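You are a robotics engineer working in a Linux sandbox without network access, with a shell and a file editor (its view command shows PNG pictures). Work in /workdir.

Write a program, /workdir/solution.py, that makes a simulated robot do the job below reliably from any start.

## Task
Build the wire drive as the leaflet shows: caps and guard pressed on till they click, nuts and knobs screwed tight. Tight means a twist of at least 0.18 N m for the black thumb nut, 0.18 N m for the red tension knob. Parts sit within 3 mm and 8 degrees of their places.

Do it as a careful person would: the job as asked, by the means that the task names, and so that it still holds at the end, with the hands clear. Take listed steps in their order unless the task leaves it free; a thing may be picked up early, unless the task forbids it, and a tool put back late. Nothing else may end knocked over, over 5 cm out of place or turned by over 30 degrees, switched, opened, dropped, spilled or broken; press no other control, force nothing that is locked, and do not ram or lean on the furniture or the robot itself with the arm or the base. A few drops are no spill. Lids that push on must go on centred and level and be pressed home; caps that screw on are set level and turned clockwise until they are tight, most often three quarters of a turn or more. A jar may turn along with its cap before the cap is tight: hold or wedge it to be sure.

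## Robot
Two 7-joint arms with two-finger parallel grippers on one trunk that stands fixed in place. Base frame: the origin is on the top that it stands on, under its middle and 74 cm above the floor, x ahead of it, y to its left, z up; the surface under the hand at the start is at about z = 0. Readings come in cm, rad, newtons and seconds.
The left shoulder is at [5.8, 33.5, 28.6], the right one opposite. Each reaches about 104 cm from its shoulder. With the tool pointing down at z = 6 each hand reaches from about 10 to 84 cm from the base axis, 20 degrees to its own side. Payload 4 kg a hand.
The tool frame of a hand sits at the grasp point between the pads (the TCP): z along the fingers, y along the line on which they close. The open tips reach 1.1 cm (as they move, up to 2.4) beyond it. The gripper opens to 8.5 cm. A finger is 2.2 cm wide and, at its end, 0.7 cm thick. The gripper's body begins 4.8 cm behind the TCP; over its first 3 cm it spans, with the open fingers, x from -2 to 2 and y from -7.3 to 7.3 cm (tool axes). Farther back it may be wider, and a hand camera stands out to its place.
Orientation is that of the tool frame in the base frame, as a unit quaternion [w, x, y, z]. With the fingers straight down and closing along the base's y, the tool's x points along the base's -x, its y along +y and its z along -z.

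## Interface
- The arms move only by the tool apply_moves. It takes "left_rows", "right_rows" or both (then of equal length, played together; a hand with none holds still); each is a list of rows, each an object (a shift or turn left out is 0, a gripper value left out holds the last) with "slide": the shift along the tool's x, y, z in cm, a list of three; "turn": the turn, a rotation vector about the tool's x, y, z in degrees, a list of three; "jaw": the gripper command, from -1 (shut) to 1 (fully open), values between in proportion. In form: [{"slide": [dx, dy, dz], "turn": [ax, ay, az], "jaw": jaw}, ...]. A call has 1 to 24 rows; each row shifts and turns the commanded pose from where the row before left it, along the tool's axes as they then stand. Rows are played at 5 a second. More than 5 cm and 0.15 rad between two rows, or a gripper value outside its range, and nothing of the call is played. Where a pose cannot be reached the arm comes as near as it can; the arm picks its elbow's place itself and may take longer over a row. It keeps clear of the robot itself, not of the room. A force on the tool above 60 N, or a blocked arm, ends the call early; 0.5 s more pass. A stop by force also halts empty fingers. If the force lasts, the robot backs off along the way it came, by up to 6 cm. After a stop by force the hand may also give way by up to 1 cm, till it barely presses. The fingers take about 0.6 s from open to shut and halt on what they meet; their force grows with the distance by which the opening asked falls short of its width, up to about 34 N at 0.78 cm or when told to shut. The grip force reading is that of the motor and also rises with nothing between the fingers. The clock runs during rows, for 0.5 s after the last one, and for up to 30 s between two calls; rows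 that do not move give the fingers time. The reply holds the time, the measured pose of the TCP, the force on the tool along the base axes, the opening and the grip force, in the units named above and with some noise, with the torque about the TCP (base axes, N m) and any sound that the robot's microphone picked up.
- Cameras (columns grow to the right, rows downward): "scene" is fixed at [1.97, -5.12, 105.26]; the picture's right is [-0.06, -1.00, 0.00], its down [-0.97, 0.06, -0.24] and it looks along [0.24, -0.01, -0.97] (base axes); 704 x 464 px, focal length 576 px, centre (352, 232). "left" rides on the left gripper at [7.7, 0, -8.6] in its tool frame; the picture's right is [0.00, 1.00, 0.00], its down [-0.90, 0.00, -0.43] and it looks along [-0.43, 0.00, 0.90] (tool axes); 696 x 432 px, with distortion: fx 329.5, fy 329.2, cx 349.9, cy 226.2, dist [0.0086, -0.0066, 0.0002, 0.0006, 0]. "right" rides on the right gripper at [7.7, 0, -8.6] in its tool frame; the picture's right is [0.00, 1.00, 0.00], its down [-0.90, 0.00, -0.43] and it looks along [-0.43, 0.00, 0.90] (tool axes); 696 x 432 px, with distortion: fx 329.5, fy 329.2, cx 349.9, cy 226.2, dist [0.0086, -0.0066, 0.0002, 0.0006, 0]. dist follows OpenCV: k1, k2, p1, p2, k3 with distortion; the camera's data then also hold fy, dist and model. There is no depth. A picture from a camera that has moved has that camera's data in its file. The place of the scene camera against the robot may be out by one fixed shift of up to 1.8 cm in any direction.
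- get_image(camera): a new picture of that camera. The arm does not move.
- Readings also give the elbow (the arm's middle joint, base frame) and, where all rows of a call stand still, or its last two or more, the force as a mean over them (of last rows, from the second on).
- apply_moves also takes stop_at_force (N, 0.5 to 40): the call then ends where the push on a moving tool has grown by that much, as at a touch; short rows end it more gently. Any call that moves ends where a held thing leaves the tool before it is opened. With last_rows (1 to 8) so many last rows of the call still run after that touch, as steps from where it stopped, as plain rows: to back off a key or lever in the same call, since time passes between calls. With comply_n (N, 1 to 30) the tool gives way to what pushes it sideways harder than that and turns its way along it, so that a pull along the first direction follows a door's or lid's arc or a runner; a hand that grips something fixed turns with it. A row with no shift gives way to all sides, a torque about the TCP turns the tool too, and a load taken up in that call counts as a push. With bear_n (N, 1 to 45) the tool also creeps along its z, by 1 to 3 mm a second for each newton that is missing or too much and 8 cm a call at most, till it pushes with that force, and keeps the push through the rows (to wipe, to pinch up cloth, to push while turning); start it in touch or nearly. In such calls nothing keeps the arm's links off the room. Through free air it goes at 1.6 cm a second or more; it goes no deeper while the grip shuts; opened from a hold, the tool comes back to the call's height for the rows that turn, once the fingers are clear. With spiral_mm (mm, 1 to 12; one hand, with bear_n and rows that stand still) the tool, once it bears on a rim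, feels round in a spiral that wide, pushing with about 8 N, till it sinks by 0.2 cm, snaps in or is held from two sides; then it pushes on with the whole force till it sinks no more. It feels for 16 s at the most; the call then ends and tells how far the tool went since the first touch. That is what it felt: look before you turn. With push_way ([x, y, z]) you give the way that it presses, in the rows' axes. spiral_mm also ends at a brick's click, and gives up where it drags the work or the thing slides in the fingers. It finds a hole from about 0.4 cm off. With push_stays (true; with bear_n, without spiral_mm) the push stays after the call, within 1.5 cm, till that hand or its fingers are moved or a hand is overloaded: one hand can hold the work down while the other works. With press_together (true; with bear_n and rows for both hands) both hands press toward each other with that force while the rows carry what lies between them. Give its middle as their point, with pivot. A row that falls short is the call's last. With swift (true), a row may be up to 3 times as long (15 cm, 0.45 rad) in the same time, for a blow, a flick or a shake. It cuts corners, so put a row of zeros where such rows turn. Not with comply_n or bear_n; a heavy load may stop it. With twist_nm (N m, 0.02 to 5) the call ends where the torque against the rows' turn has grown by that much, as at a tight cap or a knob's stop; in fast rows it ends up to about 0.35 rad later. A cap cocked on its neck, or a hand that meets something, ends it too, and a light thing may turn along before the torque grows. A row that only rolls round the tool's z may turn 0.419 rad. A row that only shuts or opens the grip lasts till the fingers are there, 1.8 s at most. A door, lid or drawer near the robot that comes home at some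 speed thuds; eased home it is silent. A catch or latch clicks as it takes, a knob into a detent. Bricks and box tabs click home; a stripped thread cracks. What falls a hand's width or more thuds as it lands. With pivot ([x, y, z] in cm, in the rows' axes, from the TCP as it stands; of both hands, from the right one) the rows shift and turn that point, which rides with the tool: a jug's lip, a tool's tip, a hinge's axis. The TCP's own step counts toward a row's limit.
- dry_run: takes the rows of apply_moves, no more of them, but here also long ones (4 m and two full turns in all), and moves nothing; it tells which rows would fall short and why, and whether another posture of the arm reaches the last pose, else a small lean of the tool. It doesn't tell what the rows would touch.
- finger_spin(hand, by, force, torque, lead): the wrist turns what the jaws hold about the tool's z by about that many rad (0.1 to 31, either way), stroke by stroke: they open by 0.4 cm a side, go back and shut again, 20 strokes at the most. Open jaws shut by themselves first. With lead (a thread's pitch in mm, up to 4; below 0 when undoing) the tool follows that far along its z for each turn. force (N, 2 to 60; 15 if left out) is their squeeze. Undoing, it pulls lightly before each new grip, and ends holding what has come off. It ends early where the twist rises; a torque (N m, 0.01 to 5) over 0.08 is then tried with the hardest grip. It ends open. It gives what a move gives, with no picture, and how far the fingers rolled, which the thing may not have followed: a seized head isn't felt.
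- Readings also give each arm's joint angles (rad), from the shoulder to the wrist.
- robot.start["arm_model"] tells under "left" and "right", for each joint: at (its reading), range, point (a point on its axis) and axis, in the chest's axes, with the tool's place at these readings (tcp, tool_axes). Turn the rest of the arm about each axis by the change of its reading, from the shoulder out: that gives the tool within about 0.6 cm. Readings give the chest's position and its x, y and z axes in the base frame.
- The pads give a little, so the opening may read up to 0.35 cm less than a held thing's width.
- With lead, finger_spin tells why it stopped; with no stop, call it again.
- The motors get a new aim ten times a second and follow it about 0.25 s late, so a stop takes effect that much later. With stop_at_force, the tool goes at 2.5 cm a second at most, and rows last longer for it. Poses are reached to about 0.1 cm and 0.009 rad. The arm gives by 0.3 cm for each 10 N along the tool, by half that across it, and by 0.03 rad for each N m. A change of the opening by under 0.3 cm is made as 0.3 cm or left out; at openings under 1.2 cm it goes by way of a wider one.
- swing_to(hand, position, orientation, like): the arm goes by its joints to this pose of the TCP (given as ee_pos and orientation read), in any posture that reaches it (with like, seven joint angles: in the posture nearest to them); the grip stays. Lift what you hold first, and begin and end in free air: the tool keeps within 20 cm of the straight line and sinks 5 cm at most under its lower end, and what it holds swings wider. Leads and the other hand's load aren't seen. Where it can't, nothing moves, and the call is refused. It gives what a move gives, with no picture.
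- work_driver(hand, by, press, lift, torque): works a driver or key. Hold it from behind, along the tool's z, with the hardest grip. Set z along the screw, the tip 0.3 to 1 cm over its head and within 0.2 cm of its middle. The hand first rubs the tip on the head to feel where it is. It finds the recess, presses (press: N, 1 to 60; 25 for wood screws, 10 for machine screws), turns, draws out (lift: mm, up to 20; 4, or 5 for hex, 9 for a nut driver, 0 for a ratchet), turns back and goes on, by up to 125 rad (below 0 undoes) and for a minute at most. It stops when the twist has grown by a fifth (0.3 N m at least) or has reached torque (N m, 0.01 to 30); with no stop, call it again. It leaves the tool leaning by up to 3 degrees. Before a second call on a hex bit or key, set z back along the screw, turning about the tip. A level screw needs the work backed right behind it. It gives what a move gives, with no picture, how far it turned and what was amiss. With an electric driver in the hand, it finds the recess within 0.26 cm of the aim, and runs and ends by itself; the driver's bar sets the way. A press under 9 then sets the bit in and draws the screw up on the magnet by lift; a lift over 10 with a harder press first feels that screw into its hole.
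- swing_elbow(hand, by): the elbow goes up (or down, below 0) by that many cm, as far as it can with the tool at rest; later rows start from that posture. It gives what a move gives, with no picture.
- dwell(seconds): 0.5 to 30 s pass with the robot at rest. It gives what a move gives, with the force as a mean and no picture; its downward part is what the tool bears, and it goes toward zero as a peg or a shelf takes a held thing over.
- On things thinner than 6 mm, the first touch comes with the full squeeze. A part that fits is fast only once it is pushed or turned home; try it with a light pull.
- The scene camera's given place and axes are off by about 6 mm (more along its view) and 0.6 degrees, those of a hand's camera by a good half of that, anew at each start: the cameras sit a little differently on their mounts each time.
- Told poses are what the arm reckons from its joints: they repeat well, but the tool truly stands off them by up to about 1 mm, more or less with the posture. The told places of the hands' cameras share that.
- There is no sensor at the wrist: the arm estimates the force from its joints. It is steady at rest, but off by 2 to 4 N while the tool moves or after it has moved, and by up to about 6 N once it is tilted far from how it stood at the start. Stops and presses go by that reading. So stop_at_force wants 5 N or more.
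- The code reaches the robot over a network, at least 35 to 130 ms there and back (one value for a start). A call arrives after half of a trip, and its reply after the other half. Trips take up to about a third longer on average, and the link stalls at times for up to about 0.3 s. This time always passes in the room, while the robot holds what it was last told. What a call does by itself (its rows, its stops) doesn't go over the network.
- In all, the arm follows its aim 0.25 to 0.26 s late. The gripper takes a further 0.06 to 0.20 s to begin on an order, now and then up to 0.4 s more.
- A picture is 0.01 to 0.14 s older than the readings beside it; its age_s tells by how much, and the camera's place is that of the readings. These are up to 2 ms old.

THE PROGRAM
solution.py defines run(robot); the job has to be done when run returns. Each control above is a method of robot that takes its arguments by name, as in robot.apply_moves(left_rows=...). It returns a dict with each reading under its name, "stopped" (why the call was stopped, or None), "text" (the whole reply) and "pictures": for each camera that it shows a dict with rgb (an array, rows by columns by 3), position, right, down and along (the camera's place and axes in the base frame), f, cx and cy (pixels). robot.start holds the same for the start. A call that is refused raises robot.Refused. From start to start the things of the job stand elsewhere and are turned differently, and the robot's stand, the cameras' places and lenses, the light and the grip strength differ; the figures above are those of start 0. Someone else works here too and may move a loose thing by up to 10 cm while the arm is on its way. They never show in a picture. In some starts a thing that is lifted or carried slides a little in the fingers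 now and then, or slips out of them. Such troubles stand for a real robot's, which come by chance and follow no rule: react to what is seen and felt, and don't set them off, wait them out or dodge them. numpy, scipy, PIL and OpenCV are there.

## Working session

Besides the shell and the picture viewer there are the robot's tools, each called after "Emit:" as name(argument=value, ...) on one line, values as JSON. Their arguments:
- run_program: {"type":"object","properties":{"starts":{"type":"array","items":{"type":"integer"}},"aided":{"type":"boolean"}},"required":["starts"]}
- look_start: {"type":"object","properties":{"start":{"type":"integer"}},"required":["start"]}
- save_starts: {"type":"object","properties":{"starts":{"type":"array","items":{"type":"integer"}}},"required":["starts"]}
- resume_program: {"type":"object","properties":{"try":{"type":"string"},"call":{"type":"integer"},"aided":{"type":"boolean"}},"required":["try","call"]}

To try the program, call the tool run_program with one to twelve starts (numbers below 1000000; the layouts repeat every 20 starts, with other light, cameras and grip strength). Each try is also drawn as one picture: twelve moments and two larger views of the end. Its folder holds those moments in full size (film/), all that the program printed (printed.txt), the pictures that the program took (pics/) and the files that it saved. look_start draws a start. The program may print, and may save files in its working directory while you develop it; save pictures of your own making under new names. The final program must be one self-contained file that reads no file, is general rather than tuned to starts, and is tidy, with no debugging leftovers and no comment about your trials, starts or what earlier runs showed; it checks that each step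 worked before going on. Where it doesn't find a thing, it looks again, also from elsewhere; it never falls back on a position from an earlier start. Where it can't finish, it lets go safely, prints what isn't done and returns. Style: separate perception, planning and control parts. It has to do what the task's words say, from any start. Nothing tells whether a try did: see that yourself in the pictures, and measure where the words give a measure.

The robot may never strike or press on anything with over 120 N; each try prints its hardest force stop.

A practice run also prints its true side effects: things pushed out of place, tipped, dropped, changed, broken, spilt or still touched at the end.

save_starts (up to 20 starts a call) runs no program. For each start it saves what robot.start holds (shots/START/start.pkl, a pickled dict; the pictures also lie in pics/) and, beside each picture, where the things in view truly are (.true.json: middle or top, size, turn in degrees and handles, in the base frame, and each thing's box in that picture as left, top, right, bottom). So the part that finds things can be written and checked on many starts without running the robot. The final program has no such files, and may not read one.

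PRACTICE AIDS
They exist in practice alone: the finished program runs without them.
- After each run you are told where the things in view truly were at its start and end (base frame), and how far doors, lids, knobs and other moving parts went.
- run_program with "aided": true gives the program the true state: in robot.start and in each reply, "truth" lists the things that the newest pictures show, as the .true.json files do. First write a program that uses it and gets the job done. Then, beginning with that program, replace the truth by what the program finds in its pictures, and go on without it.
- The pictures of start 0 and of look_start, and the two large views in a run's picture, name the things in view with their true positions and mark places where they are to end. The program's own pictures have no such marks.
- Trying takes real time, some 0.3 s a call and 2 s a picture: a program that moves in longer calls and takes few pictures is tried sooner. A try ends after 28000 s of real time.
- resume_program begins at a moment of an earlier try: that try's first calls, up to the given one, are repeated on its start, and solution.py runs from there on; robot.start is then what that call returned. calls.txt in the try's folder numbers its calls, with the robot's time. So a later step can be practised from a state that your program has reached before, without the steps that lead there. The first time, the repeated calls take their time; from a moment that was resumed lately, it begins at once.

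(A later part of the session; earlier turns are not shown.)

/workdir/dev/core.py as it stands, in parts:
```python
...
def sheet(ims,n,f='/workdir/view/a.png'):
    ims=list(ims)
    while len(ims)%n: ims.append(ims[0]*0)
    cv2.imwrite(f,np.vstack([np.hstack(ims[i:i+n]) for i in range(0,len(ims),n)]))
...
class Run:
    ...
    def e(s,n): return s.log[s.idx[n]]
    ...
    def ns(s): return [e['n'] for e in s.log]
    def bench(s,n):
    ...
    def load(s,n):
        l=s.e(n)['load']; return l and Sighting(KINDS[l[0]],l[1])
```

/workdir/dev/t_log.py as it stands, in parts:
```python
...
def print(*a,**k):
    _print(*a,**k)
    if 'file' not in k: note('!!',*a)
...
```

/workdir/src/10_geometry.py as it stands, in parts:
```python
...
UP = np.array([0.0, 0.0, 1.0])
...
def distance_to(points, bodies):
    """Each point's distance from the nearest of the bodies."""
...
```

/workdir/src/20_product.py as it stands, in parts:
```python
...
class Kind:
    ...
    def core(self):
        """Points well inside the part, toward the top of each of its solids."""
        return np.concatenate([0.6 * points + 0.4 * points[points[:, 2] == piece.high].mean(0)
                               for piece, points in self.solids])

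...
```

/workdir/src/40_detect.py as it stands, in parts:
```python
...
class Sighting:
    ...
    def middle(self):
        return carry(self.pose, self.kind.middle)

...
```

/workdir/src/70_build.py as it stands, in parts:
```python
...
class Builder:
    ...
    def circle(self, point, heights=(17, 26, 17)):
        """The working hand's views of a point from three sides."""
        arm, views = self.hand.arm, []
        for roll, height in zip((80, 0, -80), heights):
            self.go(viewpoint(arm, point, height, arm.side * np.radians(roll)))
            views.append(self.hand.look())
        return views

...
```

```bash
cd /workdir && cat src/55_grips.py src/60_hand.py
```

```text
LEAST_GAP = 0.12    # between a finger and anything that it is not to touch
HEADROOM = 1.3      # over the skyline, between places


@lru_cache(maxsize=None)
def gripper_probes(opening):
    """Points on the gripper, each with the room that it wants beyond the least gap."""
    points, room = [], []
    for piece in gripper_shape(opening) + [CAMERA_BODY]:
        behind = tip_reach(opening) - piece.high
        spacing, extra = (0.22, 0.0) if behind < 1 else (0.6, 0.2) if behind < 6 else (1.6, 0.7)
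        points.append(piece.surface(spacing))
        room.append(np.full(len(points[-1]), extra))
    return np.concatenate(points), np.concatenate(room)


def bench_gap(tool, opening):
    points, room = gripper_probes(round(opening, 1))
    return float((points @ tool[2, :3] + tool[2, 3] - room).min())


def gap(tool, opening, bodies):
    """How far the gripper keeps from the bodies, up to 1 cm."""
    points, room = gripper_probes(round(opening, 1))
    points = carry(tool, points)
    least = 1.0
    for shape, T in bodies:
        local = carry(inverse(T), points)
        for piece in solids(shape):
            near = (local[:, 2] > piece.low - 1.7) & (local[:, 2] < piece.high + 1.7)
            least = (piece.distance(local[near]) - room[near]).min(initial=least)
    return float(least)


@dataclass
class Grip:
    """A way to take a part: the tool's pose on it and, to shift it, the pose in which it is let go."""
    arm: Arm
    width: float
    opening: float
    tool: np.ndarray
    part: np.ndarray
    target: np.ndarray = None

    @property
    def place(self):
        return self.target @ inverse(self.part) @ self.tool

    def resembles(self, other):
        step = inverse(self.tool) @ other.tool
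        return (self.arm is other.arm and length(step[:3, 3]) < 1.5
                and length(rotation_vector(step[:3, :3])) < 0.3)


def lookout(tool):
    """The pose from which the hand sees what it is about to take."""
    return raised(tool @ pose((0, 0, -6.5)), 5 * np.hypot(*tool[:2, 2]))


def overhead(tool):
    return raised(tool, max(16 - tool[2, 3], 0))


def transit(bench, arm, start, goal, opening, load=None):
    """Goals that lead from start to goal over everything, and no higher than that takes."""
    def lifted(tool, level):
        lowest = bench_gap(tool, opening)
        if load:
            lowest = min(lowest, carry(tool @ load.pose, load.kind.hull)[:, 2].min())
        return raised(tool, max(level - lowest, 0))

    for level in bench.skyline() + HEADROOM + np.array([0, 4, 8, 14]):
        ends = [lifted(start, level), lifted(goal, level)]
        way = arm.route(*ends, -arm.side * arm.roll(start))
        if all(gap(T, opening, bench.fixtures) > 0.3 for T in way[:-1]):
            break
    return ends + [goal]


def viewpoint(arm, point, height, roll):
    """A pose within reach from which the hand's camera looks down on a point."""
    heading = arm.bearing(tool_pose(point, 0)) + roll
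    tool = tool_pose(carry(upright(*point[:2], height, heading), (-2, 0, 0)), heading)
    way = arm.to_wrist(tool)
    near, far = (np.sqrt(max(limit ** 2 - way[2] ** 2, 0)) for limit in REACH)
    tool[:2, 3] += (np.clip(length(way[:2]), max(near, 20), far) - length(way[:2])) * unit(way[:2])
    return tool


def roomy_opening(tool, width, bodies):
    """The opening with which the fingers best fit around a part, and the gap that is left."""
    for spare, wanted in ((1.6, 0.6), (1.0, 0.3), (0.6, -9)):
        left = gap(tool, width + spare, bodies)
        if left >= wanted:
            return width + spare, left + spare / 2


def can_work_at(arm, tool):
    return all(arm.reaches(T) for T in (tool, lookout(tool), overhead(tool)))


def way_is_clear(tool, opening, bodies):
    start = lookout(tool)
    way = [pose(tool[:3, 3] + share * (start - tool)[:3, 3], tool[:3, :3]) for share in (0.3, 0.6, 1)]
    return all(gap(T, opening, bodies) >= LEAST_GAP for T in way + [overhead(start), overhead(tool)])


def arms_for(arms, point):
    """The arms that may take a thing at this point, the nearer one first."""
    return sorted((arm for arm in arms if arm.side * point[1] > -12),
                  key=lambda arm: -arm.side * point[1])


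def tool_on_seat(seat, housing, arm):
    """The tool's pose when it has brought the seat's part as low as it can."""
    tips = seat.pose_on(housing, seat.lowest + seat.tips)[:3, 3]
    heading = yaw_of(housing) + np.radians(seat.closing)
    return min((tool_pose(tips + UP * tip_reach(seat.kind.holds[0].width), heading + turn)
                for turn in (np.pi / 2, -np.pi / 2)), key=lambda tool: abs(arm.roll(tool)))


def turn_on_seat(seat, housing, arm, load):
    """The turn about its axis with which the part in the fingers goes onto its seat."""
    yaw = yaw_of(inverse(housing) @ tool_on_seat(seat, housing, arm) @ load.pose)
    return upright(0, 0, 0, yaw - (wrapped(yaw, seat.kind.period) if seat.kind.period else 0))


def fitting_grips(bench, arms, part, seat):
    """Grips from straight above with which a standing part can go onto its seat, best first."""
    if tilt_of(part.pose) > 0.1:
        return
    hold, bodies = part.kind.holds[0], bench.bodies(without=part)
    position = part.pose[:3, 3] + UP * (seat.tips + tip_reach(hold.width))
    across = yaw_of(part.pose) + np.radians(seat.closing) + np.pi / 2
    turns = np.arange(0, 2 * np.pi - 0.01, part.kind.period or np.pi / 12)
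    choices = []
    for arm, turn in product(arms_for(arms, position), turns):
        tool = tool_pose(position, across + turn)
        if can_work_at(arm, tool):
            opening, room = roomy_opening(tool, hold.width, bodies)
            if room - (opening - hold.width) / 2 >= LEAST_GAP:
                cost = 0.3 * abs(arm.roll(tool)) - room - 0.03 * arm.side * position[1]
                choices.append((cost, Grip(arm, hold.width, opening, tool, part.pose)))
    for _, grip in sorted(choices, key=lambda choice: choice[0]):
        if way_is_clear(grip.tool, grip.opening, bodies):
            yield grip


def contact_length(tool, hold, part):
    """How much of a hold's stretch lies between the pads."""
    heights = np.linspace(hold.low, hold.high, 30)
    x, _, z = carry(inverse(tool) @ part.pose, heights[:, None] * UP).T
    depth = tip_reach(hold.width) - z
    return (hold.high - hold.low) * np.mean((np.abs(x) < 1.0) & (depth > 0.05) & (depth < 3.5))


def headings_for(part, hold):
    """The headings at which the jaws close level and square on a hold."""
    axis = part.pose[:3, 2]
    if hold.across:
        way = part.pose[:3, :3] @ hold.across
        return np.arctan2(way[1], way[0]) + np.array([1, -1]) * np.pi / 2 if abs(way[2]) < 0.15 else []
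    if abs(axis[2]) > 0.95:
        return np.arange(24) * np.pi / 12
    return np.arctan2(axis[1], axis[0]) + np.array([0, np.pi])


def tools_on(part, hold, axes):
    """Tool poses with these axes whose pads lie on a hold, the firmest first."""
    middle = carry(part.pose, UP * max((hold.low + hold.high) / 2, hold.high - 0.7))
    tools = [(pose(middle - axes @ (aside, 0, tip_reach(hold.width) - depth), axes), aside)
             for depth in (-0.1, 0.05, 0.25, 0.45, 0.7) for aside in (0, 0.35, -0.35, 0.65, -0.65)]
    rated = [(contact_length(tool, hold, part), aside, tool) for tool, aside in tools]
    rated.sort(key=lambda item: 0.4 * abs(item[1]) - min(item[0], 1.2))
    return [tool for contact, _, tool in rated if contact >= 0.45]


def free_spots(bench, arm, part):
    """Places on bare bench where an arm can put a part down and take it again, nearest first."""
    points = bench.map.points.reshape(-1, 3)
    wide = cv2.erode(np.uint8(bench.map.bare), np.ones((7, 7))).reshape(-1) > 0
    span = np.linalg.norm(points[:, :2] - arm.shoulder[:2], axis=1)
    points = points[wide & (span > 33) & (span < 52) & (points[:, 0] > 18)
                    & (arm.side * points[:, 1] > 5) & (np.abs(points[:, 1]) < 52)
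                    & (points[:, 0] % 3 == 0) & (points[:, 1] % 3 == 0)]
    room = np.minimum(distance_to(points + UP, bench.bodies(without=part)), 7)
    cost = np.linalg.norm(points - part.middle, axis=1) - 6 * room
    return [points[k] for k in np.argsort(cost) if room[k] > 4.5][:8]


def shifting_moves(arms, part):
    """Ways to hold a part, and the turn about the closing line that rights it, best first."""
    moves = []
    for arm, hold in product(arms_for(arms, part.middle), part.kind.holds):
        for heading in headings_for(part, hold):
            tipped = np.arctan2(part.pose[:3, 2] @ rotation((0, 0, heading))[:, 0], part.pose[2, 2])
            turns = [tipped] if abs(tipped) < 2.2 else [k * (abs(tipped) - np.pi / 2) for k in (1, -1)]
            penalties = {0.0: 3 if abs(tipped) > 0.1 else 0, **dict.fromkeys(turns, 0)}
            for (turn, penalty), lean in product(penalties.items(), np.radians(np.arange(-45, 56, 5))):
                if -0.9 < lean + turn < 1.15:
                    cost = max(abs(lean - 0.1), abs(lean + turn - 0.1)) - 0.01 * arm.side * part.middle[1]
                    moves.append((cost + penalty, arm, hold, tool_axes(heading, lean), lean + turn))
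    return [move[1:] for move in sorted(moves, key=lambda move: move[0])]


def grip_with(arm, part, hold, axes, rest, bodies):
    """The firmest grip with these tool axes that can put the part down with the axes rest."""
    for tool in tools_on(part, hold, axes):
        grip = Grip(arm, hold.width, hold.width, tool, part.pose, part.kind.resting(0, 0, rest))
        if (min(bench_gap(T, hold.width) for T in (tool, grip.place)) >= 0.25
                and gap(tool, hold.width + 0.5, [part.body]) >= 0.1):
            grip.opening, room = roomy_opening(tool, hold.width, bodies)
            usable = room >= 0.5 and can_work_at(arm, tool) and way_is_clear(tool, grip.opening, bodies)
            return grip if usable else None
    return None


def bound_for(grip, kind, spots, bodies):
    """The grip with its target at the first of the spots where the hand has room."""
    for (x, y, _), roll in product(spots, np.radians([90, -90, 60, -60, 30, -30, 0])):
        outward = np.arctan2(y - grip.arm.shoulder[1], x - grip.arm.shoulder[0])
        axes = rotation((0, 0, outward + roll)) @ grip.target[:3, :3]
        bound = replace(grip, target=kind.resting(x, y, axes))
        if (can_work_at(grip.arm, bound.place) and gap(bound.place, grip.width + 2, bodies) > 0.8
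                and way_is_clear(bound.place, grip.width + 2, bodies)):
            return bound
    return None


def shifting_grips(bench, arms, part):
    """Grips that bring a part to a free spot, standing or at least nearer to standing."""
    bodies = bench.bodies(without=part)
    spots = {arm: free_spots(bench, arm, part) for arm in arms}
    for arm, hold, axes, last_lean in shifting_moves(arms, part):
        if can_work_at(arm, pose(part.middle + 2 * UP, axes)):
            rest = tool_axes(0, last_lean) @ axes.T @ part.pose[:3, :3]
            grip = grip_with(arm, part, hold, axes, rest, bodies)
            if grip and (grip := bound_for(grip, part.kind, spots[arm], bodies)):
                yield grip


def next_grip(bench, arms, seat, failed):
    """A part for the seat, a grip on it, and whether that grip leads straight to the seat."""
    parts = [part for part in bench.loose if part.kind is seat.kind]
    options = chain(
        ((part, grip, True) for part in parts for grip in fitting_grips(bench, arms, part, seat)),
        ((part, grip, False) for part in parts for grip in shifting_grips(bench, arms, part)))
    return next((option for option in options if not any(map(option[1].resembles, failed))), None)


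# ----------------------------------------------------------------------------
# Control
# ----------------------------------------------------------------------------

FULL_OPENING = 8.53


class Trouble(Exception):
    """A step did not work."""


class Slip(Trouble):
    """A part left the fingers."""


class Link:
    """Calls the robot, keeps its latest readings and counts the clicks that it hears."""

    def __init__(self, robot):
        self.robot = robot
        self.readings = robot.start
        self.clicks = 0

    def call(self, name, **arguments):
        try:
            self.readings = getattr(self.robot, name)(**arguments)
        except self.robot.Refused as refusal:
            raise Trouble(f"{name} was refused: {refusal}") from refusal
        sounds = self.readings["text"].partition("heard:")[2].partition("\n")[0]
        self.clicks += "snap" in sounds or "click" in sounds
        return self.readings

    def picture(self, camera):
        return self.robot.get_image(camera=camera)["pictures"][camera]


class Hand:
    """Moves one arm and its gripper.

    aim is the pose last commanded, and load the part in the fingers, with its
    pose in the tool's frame.
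    """

    def __init__(self, link, name):
        self.link = link
        self.name = name
        self.arm = Arm(name, link.robot.start)
        self.aim = self.pose
        self.mount = np.zeros(6)
        self.load = None

    def reading(self, name):
        return self.link.readings[f"{self.name}_{name}"]

    @property
    def pose(self):
        w, x, y, z = self.reading("orientation")
        return pose(self.reading("ee_pos"), Rotation.from_quat([x, y, z, w]).as_matrix())

    @property
    def opening(self):
        return self.reading("gripper_width")

    def rows_through(self, poses):
        rows = []
        for T in poses:
            step = inverse(self.aim) @ T
            turn = rotation_vector(step[:3, :3])
            count = int(np.ceil(max(length(step[:3, 3]) / 4.9, length(turn) / 0.148, 1)))
            for k in range(count):
                slide = rotation(-turn * k / count) @ step[:3, 3] / count
                rows.append({"slide": slide.tolist(), "turn": np.degrees(turn / count).tolist()})
            self.aim = T
        return rows

    def play(self, rows, **options):
        """Plays rows; returns why they were stopped, or None."""
        for first in range(0, len(rows), 24):
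            stop = self.link.call("apply_moves", **{f"{self.name}_rows": rows[first:first + 24]},
                                  **options)["stopped"]
            if self.load and self.opening < 0.5:
                self.load, self.aim = None, self.pose
                raise Slip("the part slipped out of the fingers")
            if stop:
                self.aim = self.pose
                return stop
        return None

    def route(self, goals):
        poses = [self.aim]
        last_joint = self.reading("joint angles")[6]
        for goal in goals:
            leg = self.arm.route(poses[-1], goal, last_joint, 2.5 if self.load else 4.0)
            for before, after in zip(poses[-1:] + leg, leg):
                last_joint -= self.arm.side * wrapped(self.arm.roll(after) - self.arm.roll(before))
            poses += leg
        return poses[1:]

    def is_at(self, T):
        miss = inverse(T) @ self.pose
        return length(miss[:3, 3]) < 0.3 and length(rotation_vector(miss[:3, :3])) < 0.03

    def move(self, *goals, opening=None):
        """Moves through free air by way of the goals."""
        for legs in (goals, goals[-1:]):
            rows = self.rows_through(self.route(legs))
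            if opening is not None:
                rows[0]["jaw"] = jaw_for(opening)
            stop = self.play(rows)
            if not stop and self.is_at(self.aim):
                self.aim = between(self.aim, self.pose, 0.5)
                return
            self.aim = self.pose
            if stop:
                break
        raise Trouble(f"the {self.name} hand did not arrive ({stop or 'out of reach'})")

    def creep(self, goal, force=6.0, step=0.25):
        """Goes straight to the goal unless it touches something; tells whether it did."""
        count = int(np.ceil(max(length((goal - self.aim)[:3, 3]) / step, 1)))
        way = [between(self.aim, goal, (k + 1) / count) for k in range(count)]
        return self.play(self.rows_through(way), stop_at_force=force) is not None

    def feel_for_hole(self):
        self.play([{}] * 3, bear_n=6, spiral_mm=3)
        self.aim = self.pose

    def shut(self):
        self.play([{"jaw": -1.0}])

    def let_go(self, spare):
        """Opens the fingers by this much."""
        self.load = None
        self.play([{"jaw": jaw_for(self.opening + spare)}])

    def spin(self, torque):
        """Screws on what is between the fingers for a while; tells whether the torque was reached."""
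        self.load = None
        stop = self.link.call("finger_spin", hand=self.name, by=20, force=15, torque=torque,
                              lead=1.0)["stopped"]
        self.aim = self.pose
        if stop and "torque asked for" not in stop:
            raise Trouble(f"screwing was stopped ({stop})")
        return bool(stop)

    def look(self):
        return View(self.link.picture(self.name), self.mount,
                    [(gripper_shape(self.opening), self.pose)])


def jaw_for(opening):
    return float(np.clip(2 * opening / FULL_OPENING - 1, -1, 1))


def move_together(hands, goals):
    """Moves both hands at once, each on its own side."""
    plans = [hand.rows_through(hand.route([goal])) for hand, goal in zip(hands, goals)]
    count = max(len(rows) for rows in plans)
    plans = [rows + [{}] * (count - len(rows)) for rows in plans]
    for first in range(0, count, 24):
        rows = {f"{hand.name}_rows": plan[first:first + 24] for hand, plan in zip(hands, plans)}
        if hands[0].link.call("apply_moves", **rows)["stopped"]:
            break
    for hand, goal in zip(hands, goals):
        if not hand.is_at(goal):
            hand.aim = hand.pose
            hand.move(goal)
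```

```bash
cd /workdir && cat src/70_build.py; cat dev/t_log.py dev/core.py dev/mk.sh dev/tr.sh dev/f.sh
```

```text
ATTEMPTS = 5            # for each part
HOVER = 4.1             # a part's height over the plate while the hand takes aim
TIGHT_TORQUE = 0.3      # N m, well over the twist that counts as tight
SURVEY = [(26, 30, 0), (50, 22, 0), (44, 46, 0)]    # x, y toward the hand's own side, heading
SECOND_SURVEY = [(32, 50, -80), (58, 40, 30), (50, 20, 70), (30, 20, -30), (44, 46, 0)]


class Builder:
    """Does the job step by step."""

    def __init__(self, robot):
        self.link = Link(robot)
        self.hands = [Hand(self.link, name) for name in ("left", "right")]
        self.hand = self.hands[0]
        self.bench = Bench(robot.start)
        self.grip = None
        self.failed = []

    def build(self):
        self.get_bearings()
        for seat in SEATS:
            self.install(seat)

    # Getting about

    def go(self, goal, opening=None):
        hand = self.hand
        hand.move(*transit(self.bench, hand.arm, hand.aim, goal, opening or hand.opening, hand.load),
                  opening=opening)

    def park(self):
        parking = tool_pose((44, 46 * self.hand.arm.side, 34), 0)
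        if length((self.hand.aim - parking)[:3, 3]) > 1:
            self.go(parking)

    def use(self, arm):
        """Makes this arm the working one, once the other is out of its way."""
        if self.hand.arm is not arm:
            self.park()
            self.hand = next(hand for hand in self.hands if hand.arm is arm)

    def look(self):
        view = self.hand.look()
        self.bench.revise([view], self.hand.load)
        return view

    # Finding things

    def survey(self, places):
        """Each hand's views of its half of the bench."""
        views = [[], []]
        for x, y, heading in places:
            move_together(self.hands, [
                tool_pose((x, y * hand.arm.side, 34), np.radians(heading) * hand.arm.side)
                for hand in self.hands])
            for hand, own in zip(self.hands, views):
                own.append(hand.look())
        return views

    def circle(self, point, heights=(17, 26, 17)):
        """The working hand's views of a point from three sides."""
        arm, views = self.hand.arm, []
        for roll, height in zip((80, 0, -80), heights):
            self.go(viewpoint(arm, point, height, arm.side * np.radians(roll)))
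            views.append(self.hand.look())
        return views

    def get_bearings(self):
        """Finds the housing, corrects the cameras' mounts on it, and finds the parts."""
        views = [[], []]
        for places in (SURVEY, SECOND_SURVEY):
            views = [old + new for old, new in zip(views, self.survey(places))]
            housing, agreed = locate_housing(views[0] + views[1])
            if agreed < 0.7:
                continue
            for hand, own in zip(self.hands, views):
                self.use(hand.arm)
                own += self.circle(housing[:3, 3])
            if calibration := calibrate(views, housing):
                break
            self.park()
        else:
            raise Trouble("the housing was not found")
        self.bench.housing, (self.hands[0].mount, self.hands[1].mount) = calibration
        self.bench.chart(views[0] + views[1])

    def search(self, kind):
        """Looks from other places, and if need be starts afresh, until a part of this kind shows."""
        for places, afresh in ((SURVEY, False), (SECOND_SURVEY, False), (SURVEY, True)):
            if any(part.kind is kind for part in self.bench.loose):
                return
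            self.park()
            if afresh:
                self.bench.loose = []
            self.bench.revise(sum(self.survey(places), []))
        if not any(part.kind is kind for part in self.bench.loose):
            raise Trouble("the part was not found")

    # Handling a part

    def approach(self, part, grip):
        """Looks at a part from close by; returns the grip as corrected, or None if the part has gone."""
        self.use(grip.arm)
        self.go(lookout(grip.tool), grip.opening)
        view = self.look()
        if part not in self.bench.loose:
            return None
        self.bench.loose.remove(part)
        seen = refine(part, view, self.bench.bodies())
        if seen.score < 0.45:
            self.bench.revise([view] + self.circle(part.middle))
            return None
        self.bench.loose.append(replace(seen, score=1.0))
        return replace(grip, tool=seen.pose @ inverse(grip.part) @ grip.tool, part=seen.pose)

    def pick(self, kind, grip):
        hand = self.hand
        self.bench.loose = [part for part in self.bench.loose if part.pose is not grip.part]
        if hand.creep(grip.tool, 8, 0.5) and not hand.is_at(grip.tool):
            raise Trouble("the fingers met something on their way down")
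        hand.shut()
        if not -0.35 < hand.opening - grip.width < 0.15:
            hand.let_go(1.0)
            raise Trouble("the fingers did not close on the part")
        held = inverse(hand.pose) @ grip.part
        held[1, 3] -= carry(held, kind.middle)[1]
        hand.load = Sighting(kind, held)

    def check_load(self, view):
        seen = refine_held(self.hand.load, view, self.hand.pose)
        if seen.score < 0.45:
            raise Trouble("the part is not in the fingers as it was taken")
        self.hand.load = seen

    def put_down(self, target):
        """Sets the part in the fingers down on the bench."""
        hand, kind = self.hand, self.hand.load.kind
        place = target @ inverse(hand.load.pose)
        depth = min(0.3, bench_gap(place, hand.opening) - 0.05)
        hand.creep(raised(place, -depth), 5, 0.15)
        x, y, _ = carry(hand.pose @ hand.load.pose, kind.middle)
        hand.let_go(1.5)
        self.bench.loose.append(Sighting(kind, kind.resting(x, y, target[:3, :3])))
        hand.move(lookout(hand.aim))

    def shift(self, grip):
        """Carries the part in the fingers to the grip's target on the bench."""
        self.go(raised(grip.target @ inverse(self.hand.load.pose), 5))
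        self.check_load(self.look())
        if gap(grip.place, grip.width + 2, [part.body for part in self.bench.loose]) < 0.3:
            raise Trouble("the spot for the part is no longer free")
        self.hand.move(raised(grip.target @ inverse(self.hand.load.pose), 1))
        self.put_down(grip.target)

    def fetch(self, seat):
        """Takes a part for the seat, after standing it up or moving it into the open if need be."""
        for _ in range(6):
            self.search(seat.kind)
            option = next_grip(self.bench, [hand.arm for hand in self.hands], seat, self.failed)
            if not option:
                self.failed = []
                self.bench.loose = [part for part in self.bench.loose if part.kind is not seat.kind]
                raise Trouble("there is no way to take the part")
            part, grip, direct = option
            self.failed.append(grip)
            self.grip = self.approach(part, grip)
            if self.grip:
                self.pick(seat.kind, self.grip)
                self.failed.pop()
                if direct:
                    return
                self.shift(self.grip)
        raise Trouble("the part could not be taken")

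    # Working on the housing

    def sight_housing(self, view, others):
        for limit in (0.2, 1.2):
            housing, agreed = find_housing(view, self.bench.housing,
                                           self.bench.fitted_bodies() + others, limit)
            if agreed > 0.6:
                self.bench.housing = housing
                return
        raise Trouble("the housing is not where it was")

    def load_height(self):
        return (inverse(self.bench.housing) @ self.hand.pose @ self.hand.load.pose)[2, 3]

    def lower(self, seat):
        """Lowers the part, feeling for its hole where it is blocked; tells whether it got down."""
        goal = seat.lowest - (0 if seat.drops else 0.35)
        for _ in range(5):
            start = self.load_height()
            if start > seat.lowest + 0.05:
                self.hand.creep(raised(self.hand.aim, goal - start), 6, 0.2)
            if self.load_height() < seat.lowest + 0.13:
                return True
            if start - self.load_height() < 0.45:
                self.hand.feel_for_hole()
        return False

    def insert(self, seat):
        """Brings the part in the fingers down onto its pin or into its socket."""
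        hand, bench = self.hand, self.bench
        turn = turn_on_seat(seat, bench.housing, hand.arm, hand.load)

        def tool_at(z):
            return seat.pose_on(bench.housing, z) @ turn @ inverse(hand.load.pose)

        self.go(tool_at(HOVER))
        for _ in range(3):
            view = hand.look()
            self.check_load(view)
            self.sight_housing(view, [(seat.kind.shape, hand.pose @ hand.load.pose)])
            hand.move(tool_at(seat.entry + 0.3))
            if self.lower(seat):
                return
            hand.move(raised(hand.aim, HOVER - self.load_height()))
        raise Trouble("the part does not go onto its seat")

    def step_back(self):
        self.hand.move(raised(self.hand.aim, 5))

    def press(self, seat):
        """Presses a cap or the guard with the shut fingers until it clicks."""
        hand, clicks = self.hand, self.link.clicks
        top = seat.pose_on(self.bench.housing, seat.z + seat.kind.height)[:3, 3]
        tool = pose(top + UP * tip_reach(0), hand.aim[:3, :3])
        hand.shut()
        for force in (22, 30, 38):
            hand.move(raised(tool, 0.9))
            hand.creep(raised(tool, -0.06 * force), force, 0.15)
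            if self.link.clicks > clicks:
                hand.move(raised(tool, 5), opening=4.0)
                return
        raise Trouble("the part did not click")

    def screw(self):
        if not any(self.hand.spin(TIGHT_TORQUE) for _ in range(6)):
            raise Trouble("the part does not get tight")

    def sight_seat(self, seat):
        """The seat's part as the working hand sees it, and its pose in the seat's frame."""
        view = self.hand.look()
        self.sight_housing(view, [(seat.kind.shape, seat.pose_on(self.bench.housing))])
        seen = find_on_seat(seat, view, self.bench.housing, self.bench.fitted_bodies())
        return seen, inverse(seat.pose_on(self.bench.housing)) @ seen.pose

    def confirm(self, seat):
        seen, off = self.sight_seat(seat)
        if seen.score < 0.4 or length(off[:3, 3]) > 0.25 or tilt_of(off) > 0.1:
            raise Trouble("the part is not home")

    def fasten(self, seat):
        if seat.kind.fastening == "screw":
            self.screw()
        elif self.hand.load:
            self.hand.let_go(0.5)
        self.step_back()
        if seat.kind.fastening == "click":
            self.press(seat)

    # Putting things right

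    def put_back(self):
        self.go(raised(self.grip.tool, 1))
        self.put_down(self.grip.part)

    def return_to_seat(self, seat):
        """Tells whether the part is on its seat, and if so brings the hand back to fasten it."""
        tool = tool_on_seat(seat, self.bench.housing, self.hand.arm)
        self.go(raised(tool, 5), seat.kind.holds[0].width + 0.8)
        seen, off = self.sight_seat(seat)
        height = seat.z + off[2, 3]
        if seen.score < 0.5:
            return False
        if height > (seat.z if seat.kind.fastening == "loose" else seat.lowest) + 0.2:
            self.bench.loose.append(seen)
            return False
        if seat.kind.fastening == "screw":
            self.hand.creep(raised(tool_on_seat(seat, self.bench.housing, self.hand.arm),
                                   height - seat.lowest))
        return True

    def recover(self, seat):
        """Empties the hand and finds out where the seat's part is; tells whether it is on its seat."""
        hand = self.hand
        if hand.load:
            self.put_back()
            return False
        place = hand.pose[:3, 3]
        if place[2] < 16:
            hand.move(lookout(hand.aim))
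        if seat.kind in self.bench.missing():
            self.bench.revise(self.circle(place, (22, 26, 22)))
        return seat.kind in self.bench.missing() and self.return_to_seat(seat)

    def install(self, seat):
        """Fits the seat's part, starting again after any trouble."""
        for attempt in range(ATTEMPTS):
            try:
                if not (attempt and self.recover(seat)):
                    self.fetch(seat)
                    self.insert(seat)
                self.fasten(seat)
                self.confirm(seat)
                self.bench.fitted.append(seat)
                return
            except Trouble as trouble:
                print(f"{seat.kind.name}: {trouble}")
        raise Trouble(f"the {seat.kind.name} could not be fitted")

    def withdraw(self):
        """Sets down whatever is in the fingers and takes the hands clear."""
        try:
            if self.hand.load:
                self.put_back()
            self.park()
        except Trouble as trouble:
            print(f"withdrawing: {trouble}")


def run(robot):
    builder = Builder(robot)
    try:
        builder.build()
    except Trouble as trouble:
        left = [seat.kind.name for seat in SEATS if seat not in builder.bench.fitted]
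        print(f"Not finished, because {trouble}. Still to fit: {', '.join(left)}.")
    else:
        print("The wire drive is built.")
    builder.withdraw()

# ---- dev trace
import pickle,time,os
np.set_printoptions(precision=2,suppress=True,linewidth=200)
_T=open('trace.txt','w'); _N=[0]; _B=[None]; _PICS=[]; _t0=time.process_time()
def note(*a): print(*a,file=_T,flush=True)
_print=print
def print(*a,**k):
    _print(*a,**k)
    if 'file' not in k: note('!!',*a)
_call=Link.call
def _logged(self,name,**k):
    _N[0]+=1; b=_B[0]
    r=_call(self,name,**k)
    h=next((h for h in b.hands if h.name==(k.get('hand') or k.get('camera')) or h.name+'_rows' in k),b.hand)
    t=r['text']; extra=' '.join(l for l in t.split('\n') if l.startswith(('heard','stopped','fingers rolled')))
    extra=extra.replace('the force on the tool changed by as much as was asked','FORCE').split('; the commanded pose')[0][:200]
    opts={a:v for a,v in k.items() if not a.endswith('rows') and a not in('hand','camera')}
    note(' #%d %.0fs %s %s'%(_N[0],r['clock'],name[:5],h.name[0]),len(k.get(h.name+'_rows',[])) or '',opts or '',h.pose[:3,3],'h%.0f w%.2f'%(np.degrees(heading_of(h.pose)),h.opening),'F',h.reading('contact_force'),extra)
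    return r
Link.call=_logged
_TR=[None]
def _pic(self,camera):
    _N[0]+=1; b=_B[0]; B=b.bench; h=next(h for h in b.hands if h.name==camera)
    r=self.robot.get_image(camera=camera); _TR[0]=r.get('truth'); note(' #%d picture'%_N[0],camera)
    _PICS.append(dict(n=_N[0],hand=h.name,pose=h.pose,opening=h.opening,mount=h.mount,housing=B.housing,fitted=len(B.fitted),load=h.load and (KINDS.index(h.load.kind),h.load.pose),
        loose=[(KINDS.index(p.kind),p.pose,p.score) for p in B.loose],truth=r.get('truth'),bare=np.packbits(B.map.bare),paper=np.packbits(B.map.paper)))
    pickle.dump(_PICS,open('pics.pkl','wb'))
    return r['pictures'][camera]
Link.picture=_pic
_init=Builder.__init__
def _i(self,robot): _B[0]=self; _init(self,robot); pickle.dump({k:v for k,v in robot.start.items() if k!='pictures'},open('start.pkl','wb'))
Builder.__init__=_i
def _wrap(owner,name,after=None,before=None):
    f=owner[name] if isinstance(owner,dict) else getattr(owner,name)
    def g(*a,**k):
        s=before and before(*a,**k)
        r=f(*a,**k)
        if after: after(r,s,*a,**k)
        return r
    owner.__setitem__(name,g) if isinstance(owner,dict) else setattr(owner,name,g)
def _truth(kind,point):
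    tr=_TR[0] or []
    tr=tr.get('things',[]) if isinstance(tr,dict) else tr
    c=[t for t in tr if t['name']==kind.name and 'centre' in t]
    if not c: return ''
    t=min(c,key=lambda t:length(np.array(t['centre'])-point)); return 'TRUE-d %s tilt %s'%(np.array(t['centre'])-point,t.get('tilt'))
def _d(p): return '%s%s %s %.2f'%(p.kind.name,'*%.0f'%np.degrees(tilt_of(p.pose)) if tilt_of(p.pose)>.1 else '',p.middle,p.score)
G=globals()
_wrap(Builder,'install',before=lambda s,seat:note('== %d %s cpu %.0f'%(SEATS.index(seat),seat.kind.name,time.process_time()-_t0)))
for _n in ('recover','shift','press','screw','insert'): _wrap(Builder,_n,before=(lambda n:lambda *a:note('-',n))(_n))
_wrap(G,'refine',lambda r,s,p,*a:note('  seen',_d(r),r.middle-p.middle,_truth(r.kind,r.middle)))
_wrap(G,'refine_held',lambda r,s,l,v,tool:note('  held',r.middle-l.middle,np.degrees(rotation_vector(r.pose[:3,:3]@l.pose[:3,:3].T)),'%.2f'%r.score,_truth(r.kind,carry(tool,r.middle))))
_wrap(Builder,'sight_housing',lambda r,s,b,*a:note('  housing',(b.bench.housing-s)[:3,3],'%.2f'%np.degrees(wrapped(yaw_of(b.bench.housing)-yaw_of(s)))),lambda b,*a:b.bench.housing)
_wrap(G,'find_on_seat',lambda r,s,seat,v,H,o:note('  onseat',(inverse(seat.pose_on(H))@r.pose)[:3,3],'tilt %.1f'%np.degrees(tilt_of(r.pose)),'%.2f'%r.score,_truth(r.kind,r.middle)))
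_wrap(G,'next_grip',lambda r,s,*a:note('  grip',r and (_d(r[0]),r[1].arm.name,'direct' if r[2] else 'shift','open %.1f'%r[1].opening,'lean %.0f'%np.degrees(np.arctan2(r[1].tool[2,0],-r[1].tool[2,2])))))
def _rev(r,s,B,*a):
    gone=[p for p in s if p not in B.loose]; new=[p for p in B.loose if p not in s]
    if gone or new: note('  revise gone:',[_d(p) for p in gone],'new:',[_d(p) for p in new],'missing',[k.name for k in B.missing(*a[1:])])
_wrap(Bench,'revise',_rev,lambda B,*a:list(B.loose))
def _cr(r,s,h,*a,**k):
    b=_B[0]
    if h.load and b.bench.housing is not None: note('    part at',carry(inverse(b.bench.housing)@h.pose,h.load.pose[:3,3]))
_wrap(Hand,'creep',_cr); _wrap(Hand,'feel_for_hole',_cr)
import glob,pickle,json,sys,os
def _load(g):
    for f in sorted(glob.glob('/workdir/src/*.py')): exec(compile(open(f).read(),f,'exec'),g)
_load(globals())
np.set_printoptions(precision=3,suppress=True,linewidth=170)
def loadpic(f):
    p=json.load(open(f[:-4]+'.json')); p['rgb']=cv2.imread(f)[:,:,::-1]; return p
def overlay(view,items,centre=None,r=60,size=400,others=()):
    "items: (shape,T)"
    c=view.project(items[0][1][:3,3]+[0,0,.8]) if centre is None else view.project(centre)
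    k=size/(2*r); M=np.array([[k,0,size/2-k*c[0]],[0,k,size/2-k*c[1]]])
    im=cv2.warpAffine(np.clip(view.image,0,255).astype(np.uint8)[:,:,::-1].copy(),M,(size,size),flags=cv2.INTER_CUBIC)
    for sh,T in items:
        e=Edges(view,sh,T,others)
        for p in e.place(T)[0] if len(e) else []:
            q=(p-c)*k+size/2; cv2.circle(im,(int(q[0]*8),int(q[1]*8)),8,(255,0,255),-1,cv2.LINE_AA,3)
    return im
def sheet(ims,n,f='/workdir/view/a.png'):
    ims=list(ims)
    while len(ims)%n: ims.append(ims[0]*0)
    cv2.imwrite(f,np.vstack([np.hstack(ims[i:i+n]) for i in range(0,len(ims),n)]))
def fit_params(views,make,x0,reaches=(5,3,2,1.5),sig=None,others=()):
    "make(x)->(shape,T); fits free shape parameters by moving the edge samples numerically"
    x=np.array(x0,float)+np.random.default_rng(0).uniform(.001,.004,len(x0)); sig=np.ones(len(x)) if sig is None else np.array(sig,float)
    def raw(v,x,ref):
        sh,T=make(x); eye=carry(inverse(T),v.eye); out=[]
        for piece,rp in zip(sh,ref):
            for (p,w),(q,_) in zip(piece.edges(eye,.15),rp.edges(eye,.15)):
                if len(p)!=len(q): return None
                out.append(p)
        return carry(T,np.concatenate(out))
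    for reach in reaches:
        sh,T=make(x); J=[];r=[];W=[]
        for v in views:
            e=Edges(v,sh,T,others)
            if not len(e): continue
            e.measure(T,reach); allp=raw(v,x,sh); P=carry(T,e.points)
            idx=np.linalg.norm(allp[None]-P[:,None],axis=2).argmin(1); j=[]
            for k in range(len(x)):
                for h in (1e-4,-1e-4):
                    y=x.copy(); y[k]+=h; q=raw(v,y,sh)
                    if q is not None and len(q)==len(allp): break
                j.append(((v.project(q[idx])-v.project(allp[idx]))*e.normals).sum(1)/h)
            J.append(np.array(j).T); r.append(e.misfit(T)); W.append(e.weights)
        J=np.vstack(J); r=np.concatenate(r); W=np.concatenate(W); d=np.zeros(len(x))
        for _ in range(10):
            w=W/(1+((r+J@d)/(.25*reach))**2)
            d=-np.linalg.solve(J.T@(J*w[:,None])+np.diag(1/sig**2),J.T@(w*r)+(x-x0)/sig**2)
        x=x+d
    return x,np.median(abs(r+J@d)[W>0])
import types
class Run:
    "a logged run: views with their bench state"
    def __init__(s,d):
        s.d=d=glob.glob('/workdir/runs/'+d+'*')[0]; s.log=pickle.load(open(d+'/pics.pkl','rb')); s.start=pickle.load(open(d+'/start.pkl','rb'))
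        s.files=[f for f in sorted(glob.glob(d+'/pics/*.png'),key=lambda f:int(os.path.basename(f).split('_')[0])) if not os.path.basename(f).startswith('000')]
        s.idx={e['n']:i for i,e in enumerate(s.log)}; s.mounts={e['hand']:e['mount'] for e in s.log}
    def e(s,n): return s.log[s.idx[n]]
    def view(s,n):
        e=s.e(n); return View(loadpic(s.files[s.idx[n]]),s.mounts[e['hand']],[(gripper_shape(e['opening']),e['pose'])])
    def ns(s): return [e['n'] for e in s.log]
    def bench(s,n):
        e=s.e(n); B=Bench(s.start); B.housing=e['housing'] if e['housing'] is not None else next(x['housing'] for x in s.log if x['housing'] is not None)
        B.fitted=SEATS[:e['fitted']]; B.loose=[Sighting(KINDS[k],T,sc) for k,T,sc in e['loose']]
        sh=B.map.bare.shape; l=s.log[-1]
        B.map.bare=np.unpackbits(l['bare'])[:sh[0]*sh[1]].reshape(sh)>0; B.map.paper=np.unpackbits(l['paper'])[:sh[0]*sh[1]].reshape(sh)>0
        first=next((x for x in s.log if x['loose']),e)
        L=B.map.leaflet([(KINDS[k].shape,T) for k,T,_ in first['loose']])
        if L: B.fixtures.append(L)
        return B
    def arms(s): return [Arm(n,s.start) for n in ('left','right')]
    def load(s,n):
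        l=s.e(n)['load']; return l and Sighting(KINDS[l[0]],l[1])
#!/bin/bash
# usage: mk.sh [extra dev files...]
cd /workdir; cat src/*.py "$@" > solution.py; python3 -c "import ast;ast.parse(open('solution.py').read())"
#!/bin/bash
# tr.sh run [before] [after] [max]: context round troubles
grep -m${4:-3} -B${2:-9} -A${3:-6} '^!! [a-z]' runs/$1/trace.txt | grep -v " picture " | sed "s/{'stop_at_force': \([0-9]*\)}/s\1/; s/stopped in row/row/; s/ (\(left\|right\) hand)//; s/apply //; s/{'by.*1.0}//; s/{'bear_n.*3}/SPIRAL/; s/TRUE-d/T/" | cut -c1-${W:-170}
f () 
{ 
    sed -n "/^== $2 /,/^== $(($2+1)) /p" runs/$1/trace.txt | sed "s/{'stop_at_force': \([0-9]*\)}/s\1/; s/stopped in row/row/; s/ (\(left\|right\) hand)//; s/apply //; s/{'by.*1.0}//; s/{'bear_n.*3}/SPIRAL/; s/TRUE-d/T/" | cut -c1-140 | head -$3
}
```

```bash
cd /workdir && ls runs | tail -20; ls runs/019_start3 | head; ls shots | head -30; ls dev; ls runs/019_start3/film | head -20; du -sh runs; df -h /workdir | tail -1
```

```text
010_start0
011_start0
012_start0
013_start0
014_start0
015_start0
016_start0
017_start1
017_start2
018_start1
019_start0
019_start10
019_start2
019_start3
019_start4
019_start5
019_start6
019_start7
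019_start8
019_start9
calls.txt
film
film.png
pics
pics.pkl
printed.txt
solution.py
start.pkl
trace.txt
0
1
10
11
12
13
14
15
16
17
18
19
2
3
4
5
6
7
8
9
ba.pkl
ba.py
ba2.pkl
ba2.py
cal0.pkl
core.py
f.sh
geo.py
lib0.py
lint.py
mk.sh
p1.py
parts.py
parts2.py
pins.py
seats.py
t_a.py
t_b.py
t_c.py
t_d.py
t_log.py
t_state.py
t_survey.py
tr.sh
v1.py
v10.py
v11.py
v12.py
v2.py
v3.py
v4.py
v5.py
v6.py
v7.py
v8.py
v9.py
w1.py
w2.py
w3.py
w4.py
00_0s.png
01_41s.png
02_95s.png
03_136s.png
04_190s.png
05_315s.png
06_452s.png
07_694s.png
08_871s.png
09_1071s.png
10_1363s.png
11_1625s.png
728M	runs
/dev/vda        252G  2.2G   79G   3% /
```

View /workdir/start0/pics/000_scene.png

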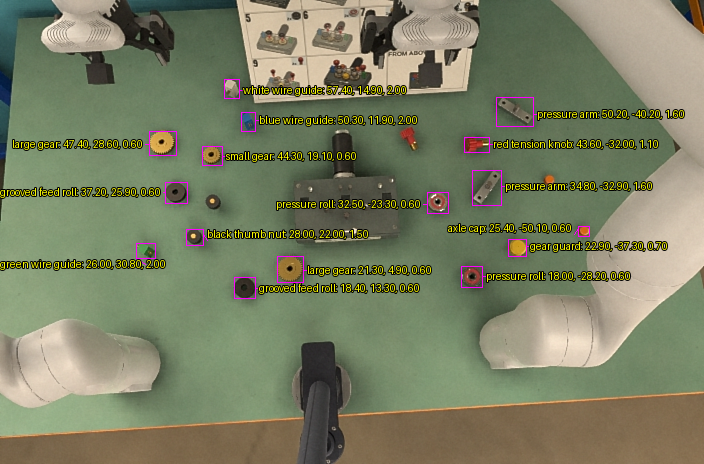

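```bash
cd /workdir && cat dev/w2.py; for s in 5 6; do echo; echo == $s; cat runs/019_start$s/printed.txt | tail -15 | cut -c1-200; done; python3 - <<'E'
import json
t=json.load(open('/workdir/shots/5/pics/000_scene.true.json'))
for x in (t if isinstance(t,list) else t['things']): print({k:v for k,v in x.items() if k!='box'})
E
```

```text
exec(open('/workdir/dev/core.py').read())
R=Run('018_start1'); n=[n for n in R.ns() if R.e(n)['fitted']==6][0]; B=R.bench(n); A=R.arms()
print(B.fixtures[-1][0],B.fixtures[-1][1][:3,3])
for p in B.loose:
    if p.kind is PRESSURE_ARM and p.middle[0]>50:
        seat=SEATS[6]; pos=p.pose[:3,3]+UP*(seat.tips+tip_reach(1))
        for t in (0,np.pi):
            T=tool_pose(pos,yaw_of(p.pose)+np.pi+t); print(np.degrees(A[1].roll(T)),length(A[1].to_wrist(T)),can_work_at(A[1],T),roomy_opening(T,1,B.bodies(p)),way_is_clear(T,2.6,B.bodies(p)))
n=[n for n in R.ns() if R.e(n)['fitted']==16][-1]; B=R.bench(n)
for p in B.loose:
  if p.kind is KNOB:
    print(p.middle,p.pose[:3,2])
    for arm,hold,axes,ll in shifting_moves(A,p):
        lean=np.degrees(np.arctan2(axes[2,0],-axes[2,2])); T=pose(p.middle+2*UP,axes)
        if abs(lean-np.degrees(ll))>1: print(arm.name,round(lean),round(np.degrees(ll)),'roll',round(np.degrees(arm.roll(T))),'dist',[round(length(arm.to_wrist(x))) for x in (T,lookout(T),overhead(T))],can_work_at(arm,T))

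== 5
    r=f(*a,**k)
  File "solution.py", line 1371, in next_grip
    return next((option for option in options if not any(map(option[1].resembles, failed))), None)
  File "solution.py", line 1371, in <genexpr>
    return next((option for option in options if not any(map(option[1].resembles, failed))), None)
                                      ^^^^^^^
  File "solution.py", line 1370, in <genexpr>
    ((part, grip, False) for part in parts for grip in shifting_grips(bench, arms, part)))
                                                       ~~~~~~~~~~~~~~^^^^^^^^^^^^^^^^^^^
  File "solution.py", line 1360, in shifting_grips
    grip = grip_with(arm, part, hold, axes, rest, bodies)
  File "solution.py", line 1335, in grip_with
    grip.opening, room = roomy_opening(tool, hold.width, bodies)
    ^^^^^^^^^^^^^^^^^^
TypeError: cannot unpack non-iterable NoneType object

== 6
pressure arm: there is no way to take the part
pressure arm: there is no way to take the part
gear guard: there is no way to take the part
gear guard: there is no way to take the part
gear guard: there is no way to take the part
gear guard: there is no way to take the part
gear guard: there is no way to take the part
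Not finished, because the gear guard could not be fitted. Still to fit: gear guard, axle cap, axle cap, black thumb nut, black thumb nut, red tension knob, red tension knob.
{'name': 'small gear', 'centre': [20.8, -19.3, 0.6], 'size': [3.2, 3.2, 1.2], 'yaw': -51.0, 'tilt': 0, 'foot_top_z': [0.0, 1.2]}
{'name': 'blue wire guide', 'centre': [33.9, 5.2, 2.0], 'size': [3.0, 1.6, 4.0], 'yaw': 4.0, 'tilt': 0, 'foot_top_z': [0.0, 4.0]}
{'name': 'white wire guide', 'centre': [26.4, 7.7, 2.0], 'size': [3.0, 1.6, 4.0], 'yaw': 36.0, 'tilt': 0, 'foot_top_z': [0.0, 4.0]}
{'name': 'green wire guide', 'centre': [46.9, 8.8, 2.0], 'size': [3.0, 1.6, 4.0], 'yaw': 27.0, 'tilt': 0, 'foot_top_z': [0.0, 4.0]}
{'name': 'large gear', 'centre': [31.4, 23.9, 0.6], 'size': [4.4, 4.4, 1.2], 'yaw': 99.0, 'tilt': 0, 'foot_top_z': [0.0, 1.2]}
{'name': 'grooved feed roll', 'centre': [38.8, 20.5, 0.6], 'size': [3.7, 3.7, 1.2], 'yaw': 165.0, 'tilt': 0, 'foot_top_z': [0.0, 1.2]}
{'name': 'pressure arm', 'centre': [60.3, -39.9, 1.6], 'size': [7.0, 1.8, 3.1], 'yaw': 161.0, 'tilt': 0, 'foot_top_z': [0.0, 3.1]}
{'name': 'pressure roll', 'centre': [40.2, -51.3, 0.6], 'size': [3.7, 3.7, 1.2], 'yaw': 45.0, 'tilt': 0, 'foot_top_z': [0.0, 1.2]}
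{'name': 'large gear', 'centre': [19.5, -6.1, 0.6], 'size': [4.4, 4.4, 1.2], 'yaw': 61.0, 'tilt': 0, 'foot_top_z': [0.0, 1.2]}
{'name': 'grooved feed roll', 'centre': [39.9, 2.6, 0.6], 'size': [3.7, 3.7, 1.2], 'yaw': -100.0, 'tilt': 0, 'foot_top_z': [0.0, 1.2]}
{'name': 'pressure arm', 'centre': [35.3, -33.0, 1.6], 'size': [7.0, 1.8, 3.1], 'yaw': -114.0, 'tilt': 0, 'foot_top_z': [0.0, 3.1]}
{'name': 'pressure roll', 'centre': [45.7, -39.0, 0.6], 'size': [3.7, 3.7, 1.2], 'yaw': 50.0, 'tilt': 0, 'foot_top_z': [0.0, 1.2]}
{'name': 'gear guard', 'centre': [23.5, -35.4, 0.7], 'size': [3.0, 3.0, 1.4], 'yaw': -17.0, 'tilt': 0, 'foot_top_z': [0.0, 1.4]}
{'name': 'black thumb nut', 'centre': [46.4, -1.7, 1.5], 'size': [2.5, 2.5, 3.0], 'yaw': 44.0, 'tilt': 0, 'foot_top_z': [0.0, 3.0]}
{'name': 'axle cap', 'centre': [24.6, -44.5, 0.6], 'size': [1.7, 1.7, 1.2], 'yaw': -78.0, 'tilt': 0, 'foot_top_z': [0.0, 1.2]}
{'name': 'red tension knob', 'centre': [54.2, -48.7, 1.1], 'size': [2.5, 2.5, 4.2], 'yaw': 120.0, 'tilt': 79, 'foot_top_z': [-0.5, 2.7]}
```

```bash
cd /workdir && cat > dev/x1.py <<'E'
exec(open('/workdir/dev/core.py').read())
ims=[]
for r in ['018_start1']+['019_start%d'%s for s in (0,2,3,4,5,6,7,8,9,10)]:
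    R=Run(r); n=[n for n in R.ns() if R.e(n)['loose']][0]; B=R.bench(n)
    im=np.zeros(B.map.bare.shape+(3,),np.uint8); im[B.map.bare]=(80,140,80); im[B.map.paper&~B.map.bare]=(255,255,255)
    d=distance_to(B.map.points.reshape(-1,3)+UP*.5,B.fixtures).reshape(B.map.bare.shape); 
    im[(d<0)]=im[(d<0)]//2+np.uint8((0,0,120))
    im=cv2.resize(im,None,fx=3,fy=3,interpolation=cv2.INTER_NEAREST)
    for p in B.loose:
        c=(p.middle[:2]-B.map.CORNER)*3; cv2.circle(im,(int(c[0]),int(c[1])),4,(0,255,255),-1)
    im=np.ascontiguousarray(im.transpose(1,0,2)[::-1,::-1]); cv2.putText(im,r,(5,15),0,.5,(255,255,0))
    print(r,len(B.fixtures),B.fixtures[-1][0][0].half_y if len(B.fixtures)>3 else None,B.fixtures[-1][1][:3,3],np.degrees(np.arctan2(-B.fixtures[-1][1][0,1],B.fixtures[-1][1][1,1])))
    ims.append(im)
sheet(ims,4)
E
python3 dev/x1.py
```

```text
018_start1 4 21.222411450593963 [52.555 -4.415  0.   ] -2.0
019_start0 4 21.205603953924662 [ 54.439 -10.464   0.   ] -1.0
019_start2 4 21.276577374954652 [54.264  5.591  0.   ] -3.0000000000000004
019_start3 4 22.239252025964312 [ 54.821 -18.559   0.   ] 2.0
019_start4 4 21.2 [54.5 -9.5  0. ] -0.0
019_start5 4 23.773151211841085 [ 53.133 -16.098   0.   ] 3.0000000000000004
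019_start6 4 21.2 [ 49.5 -11.5   0. ] -0.0
019_start7 4 21.214330157143305 [53.37  -6.472  0.   ] -1.0
019_start8 4 21.214330157143305 [51.439  6.527  0.   ] -1.0
019_start9 4 21.239861198945214 [ 49.624 -11.434   0.   ] -2.0
019_start10 4 21.2 [ 54.5 -12.5   0. ] -0.0
```

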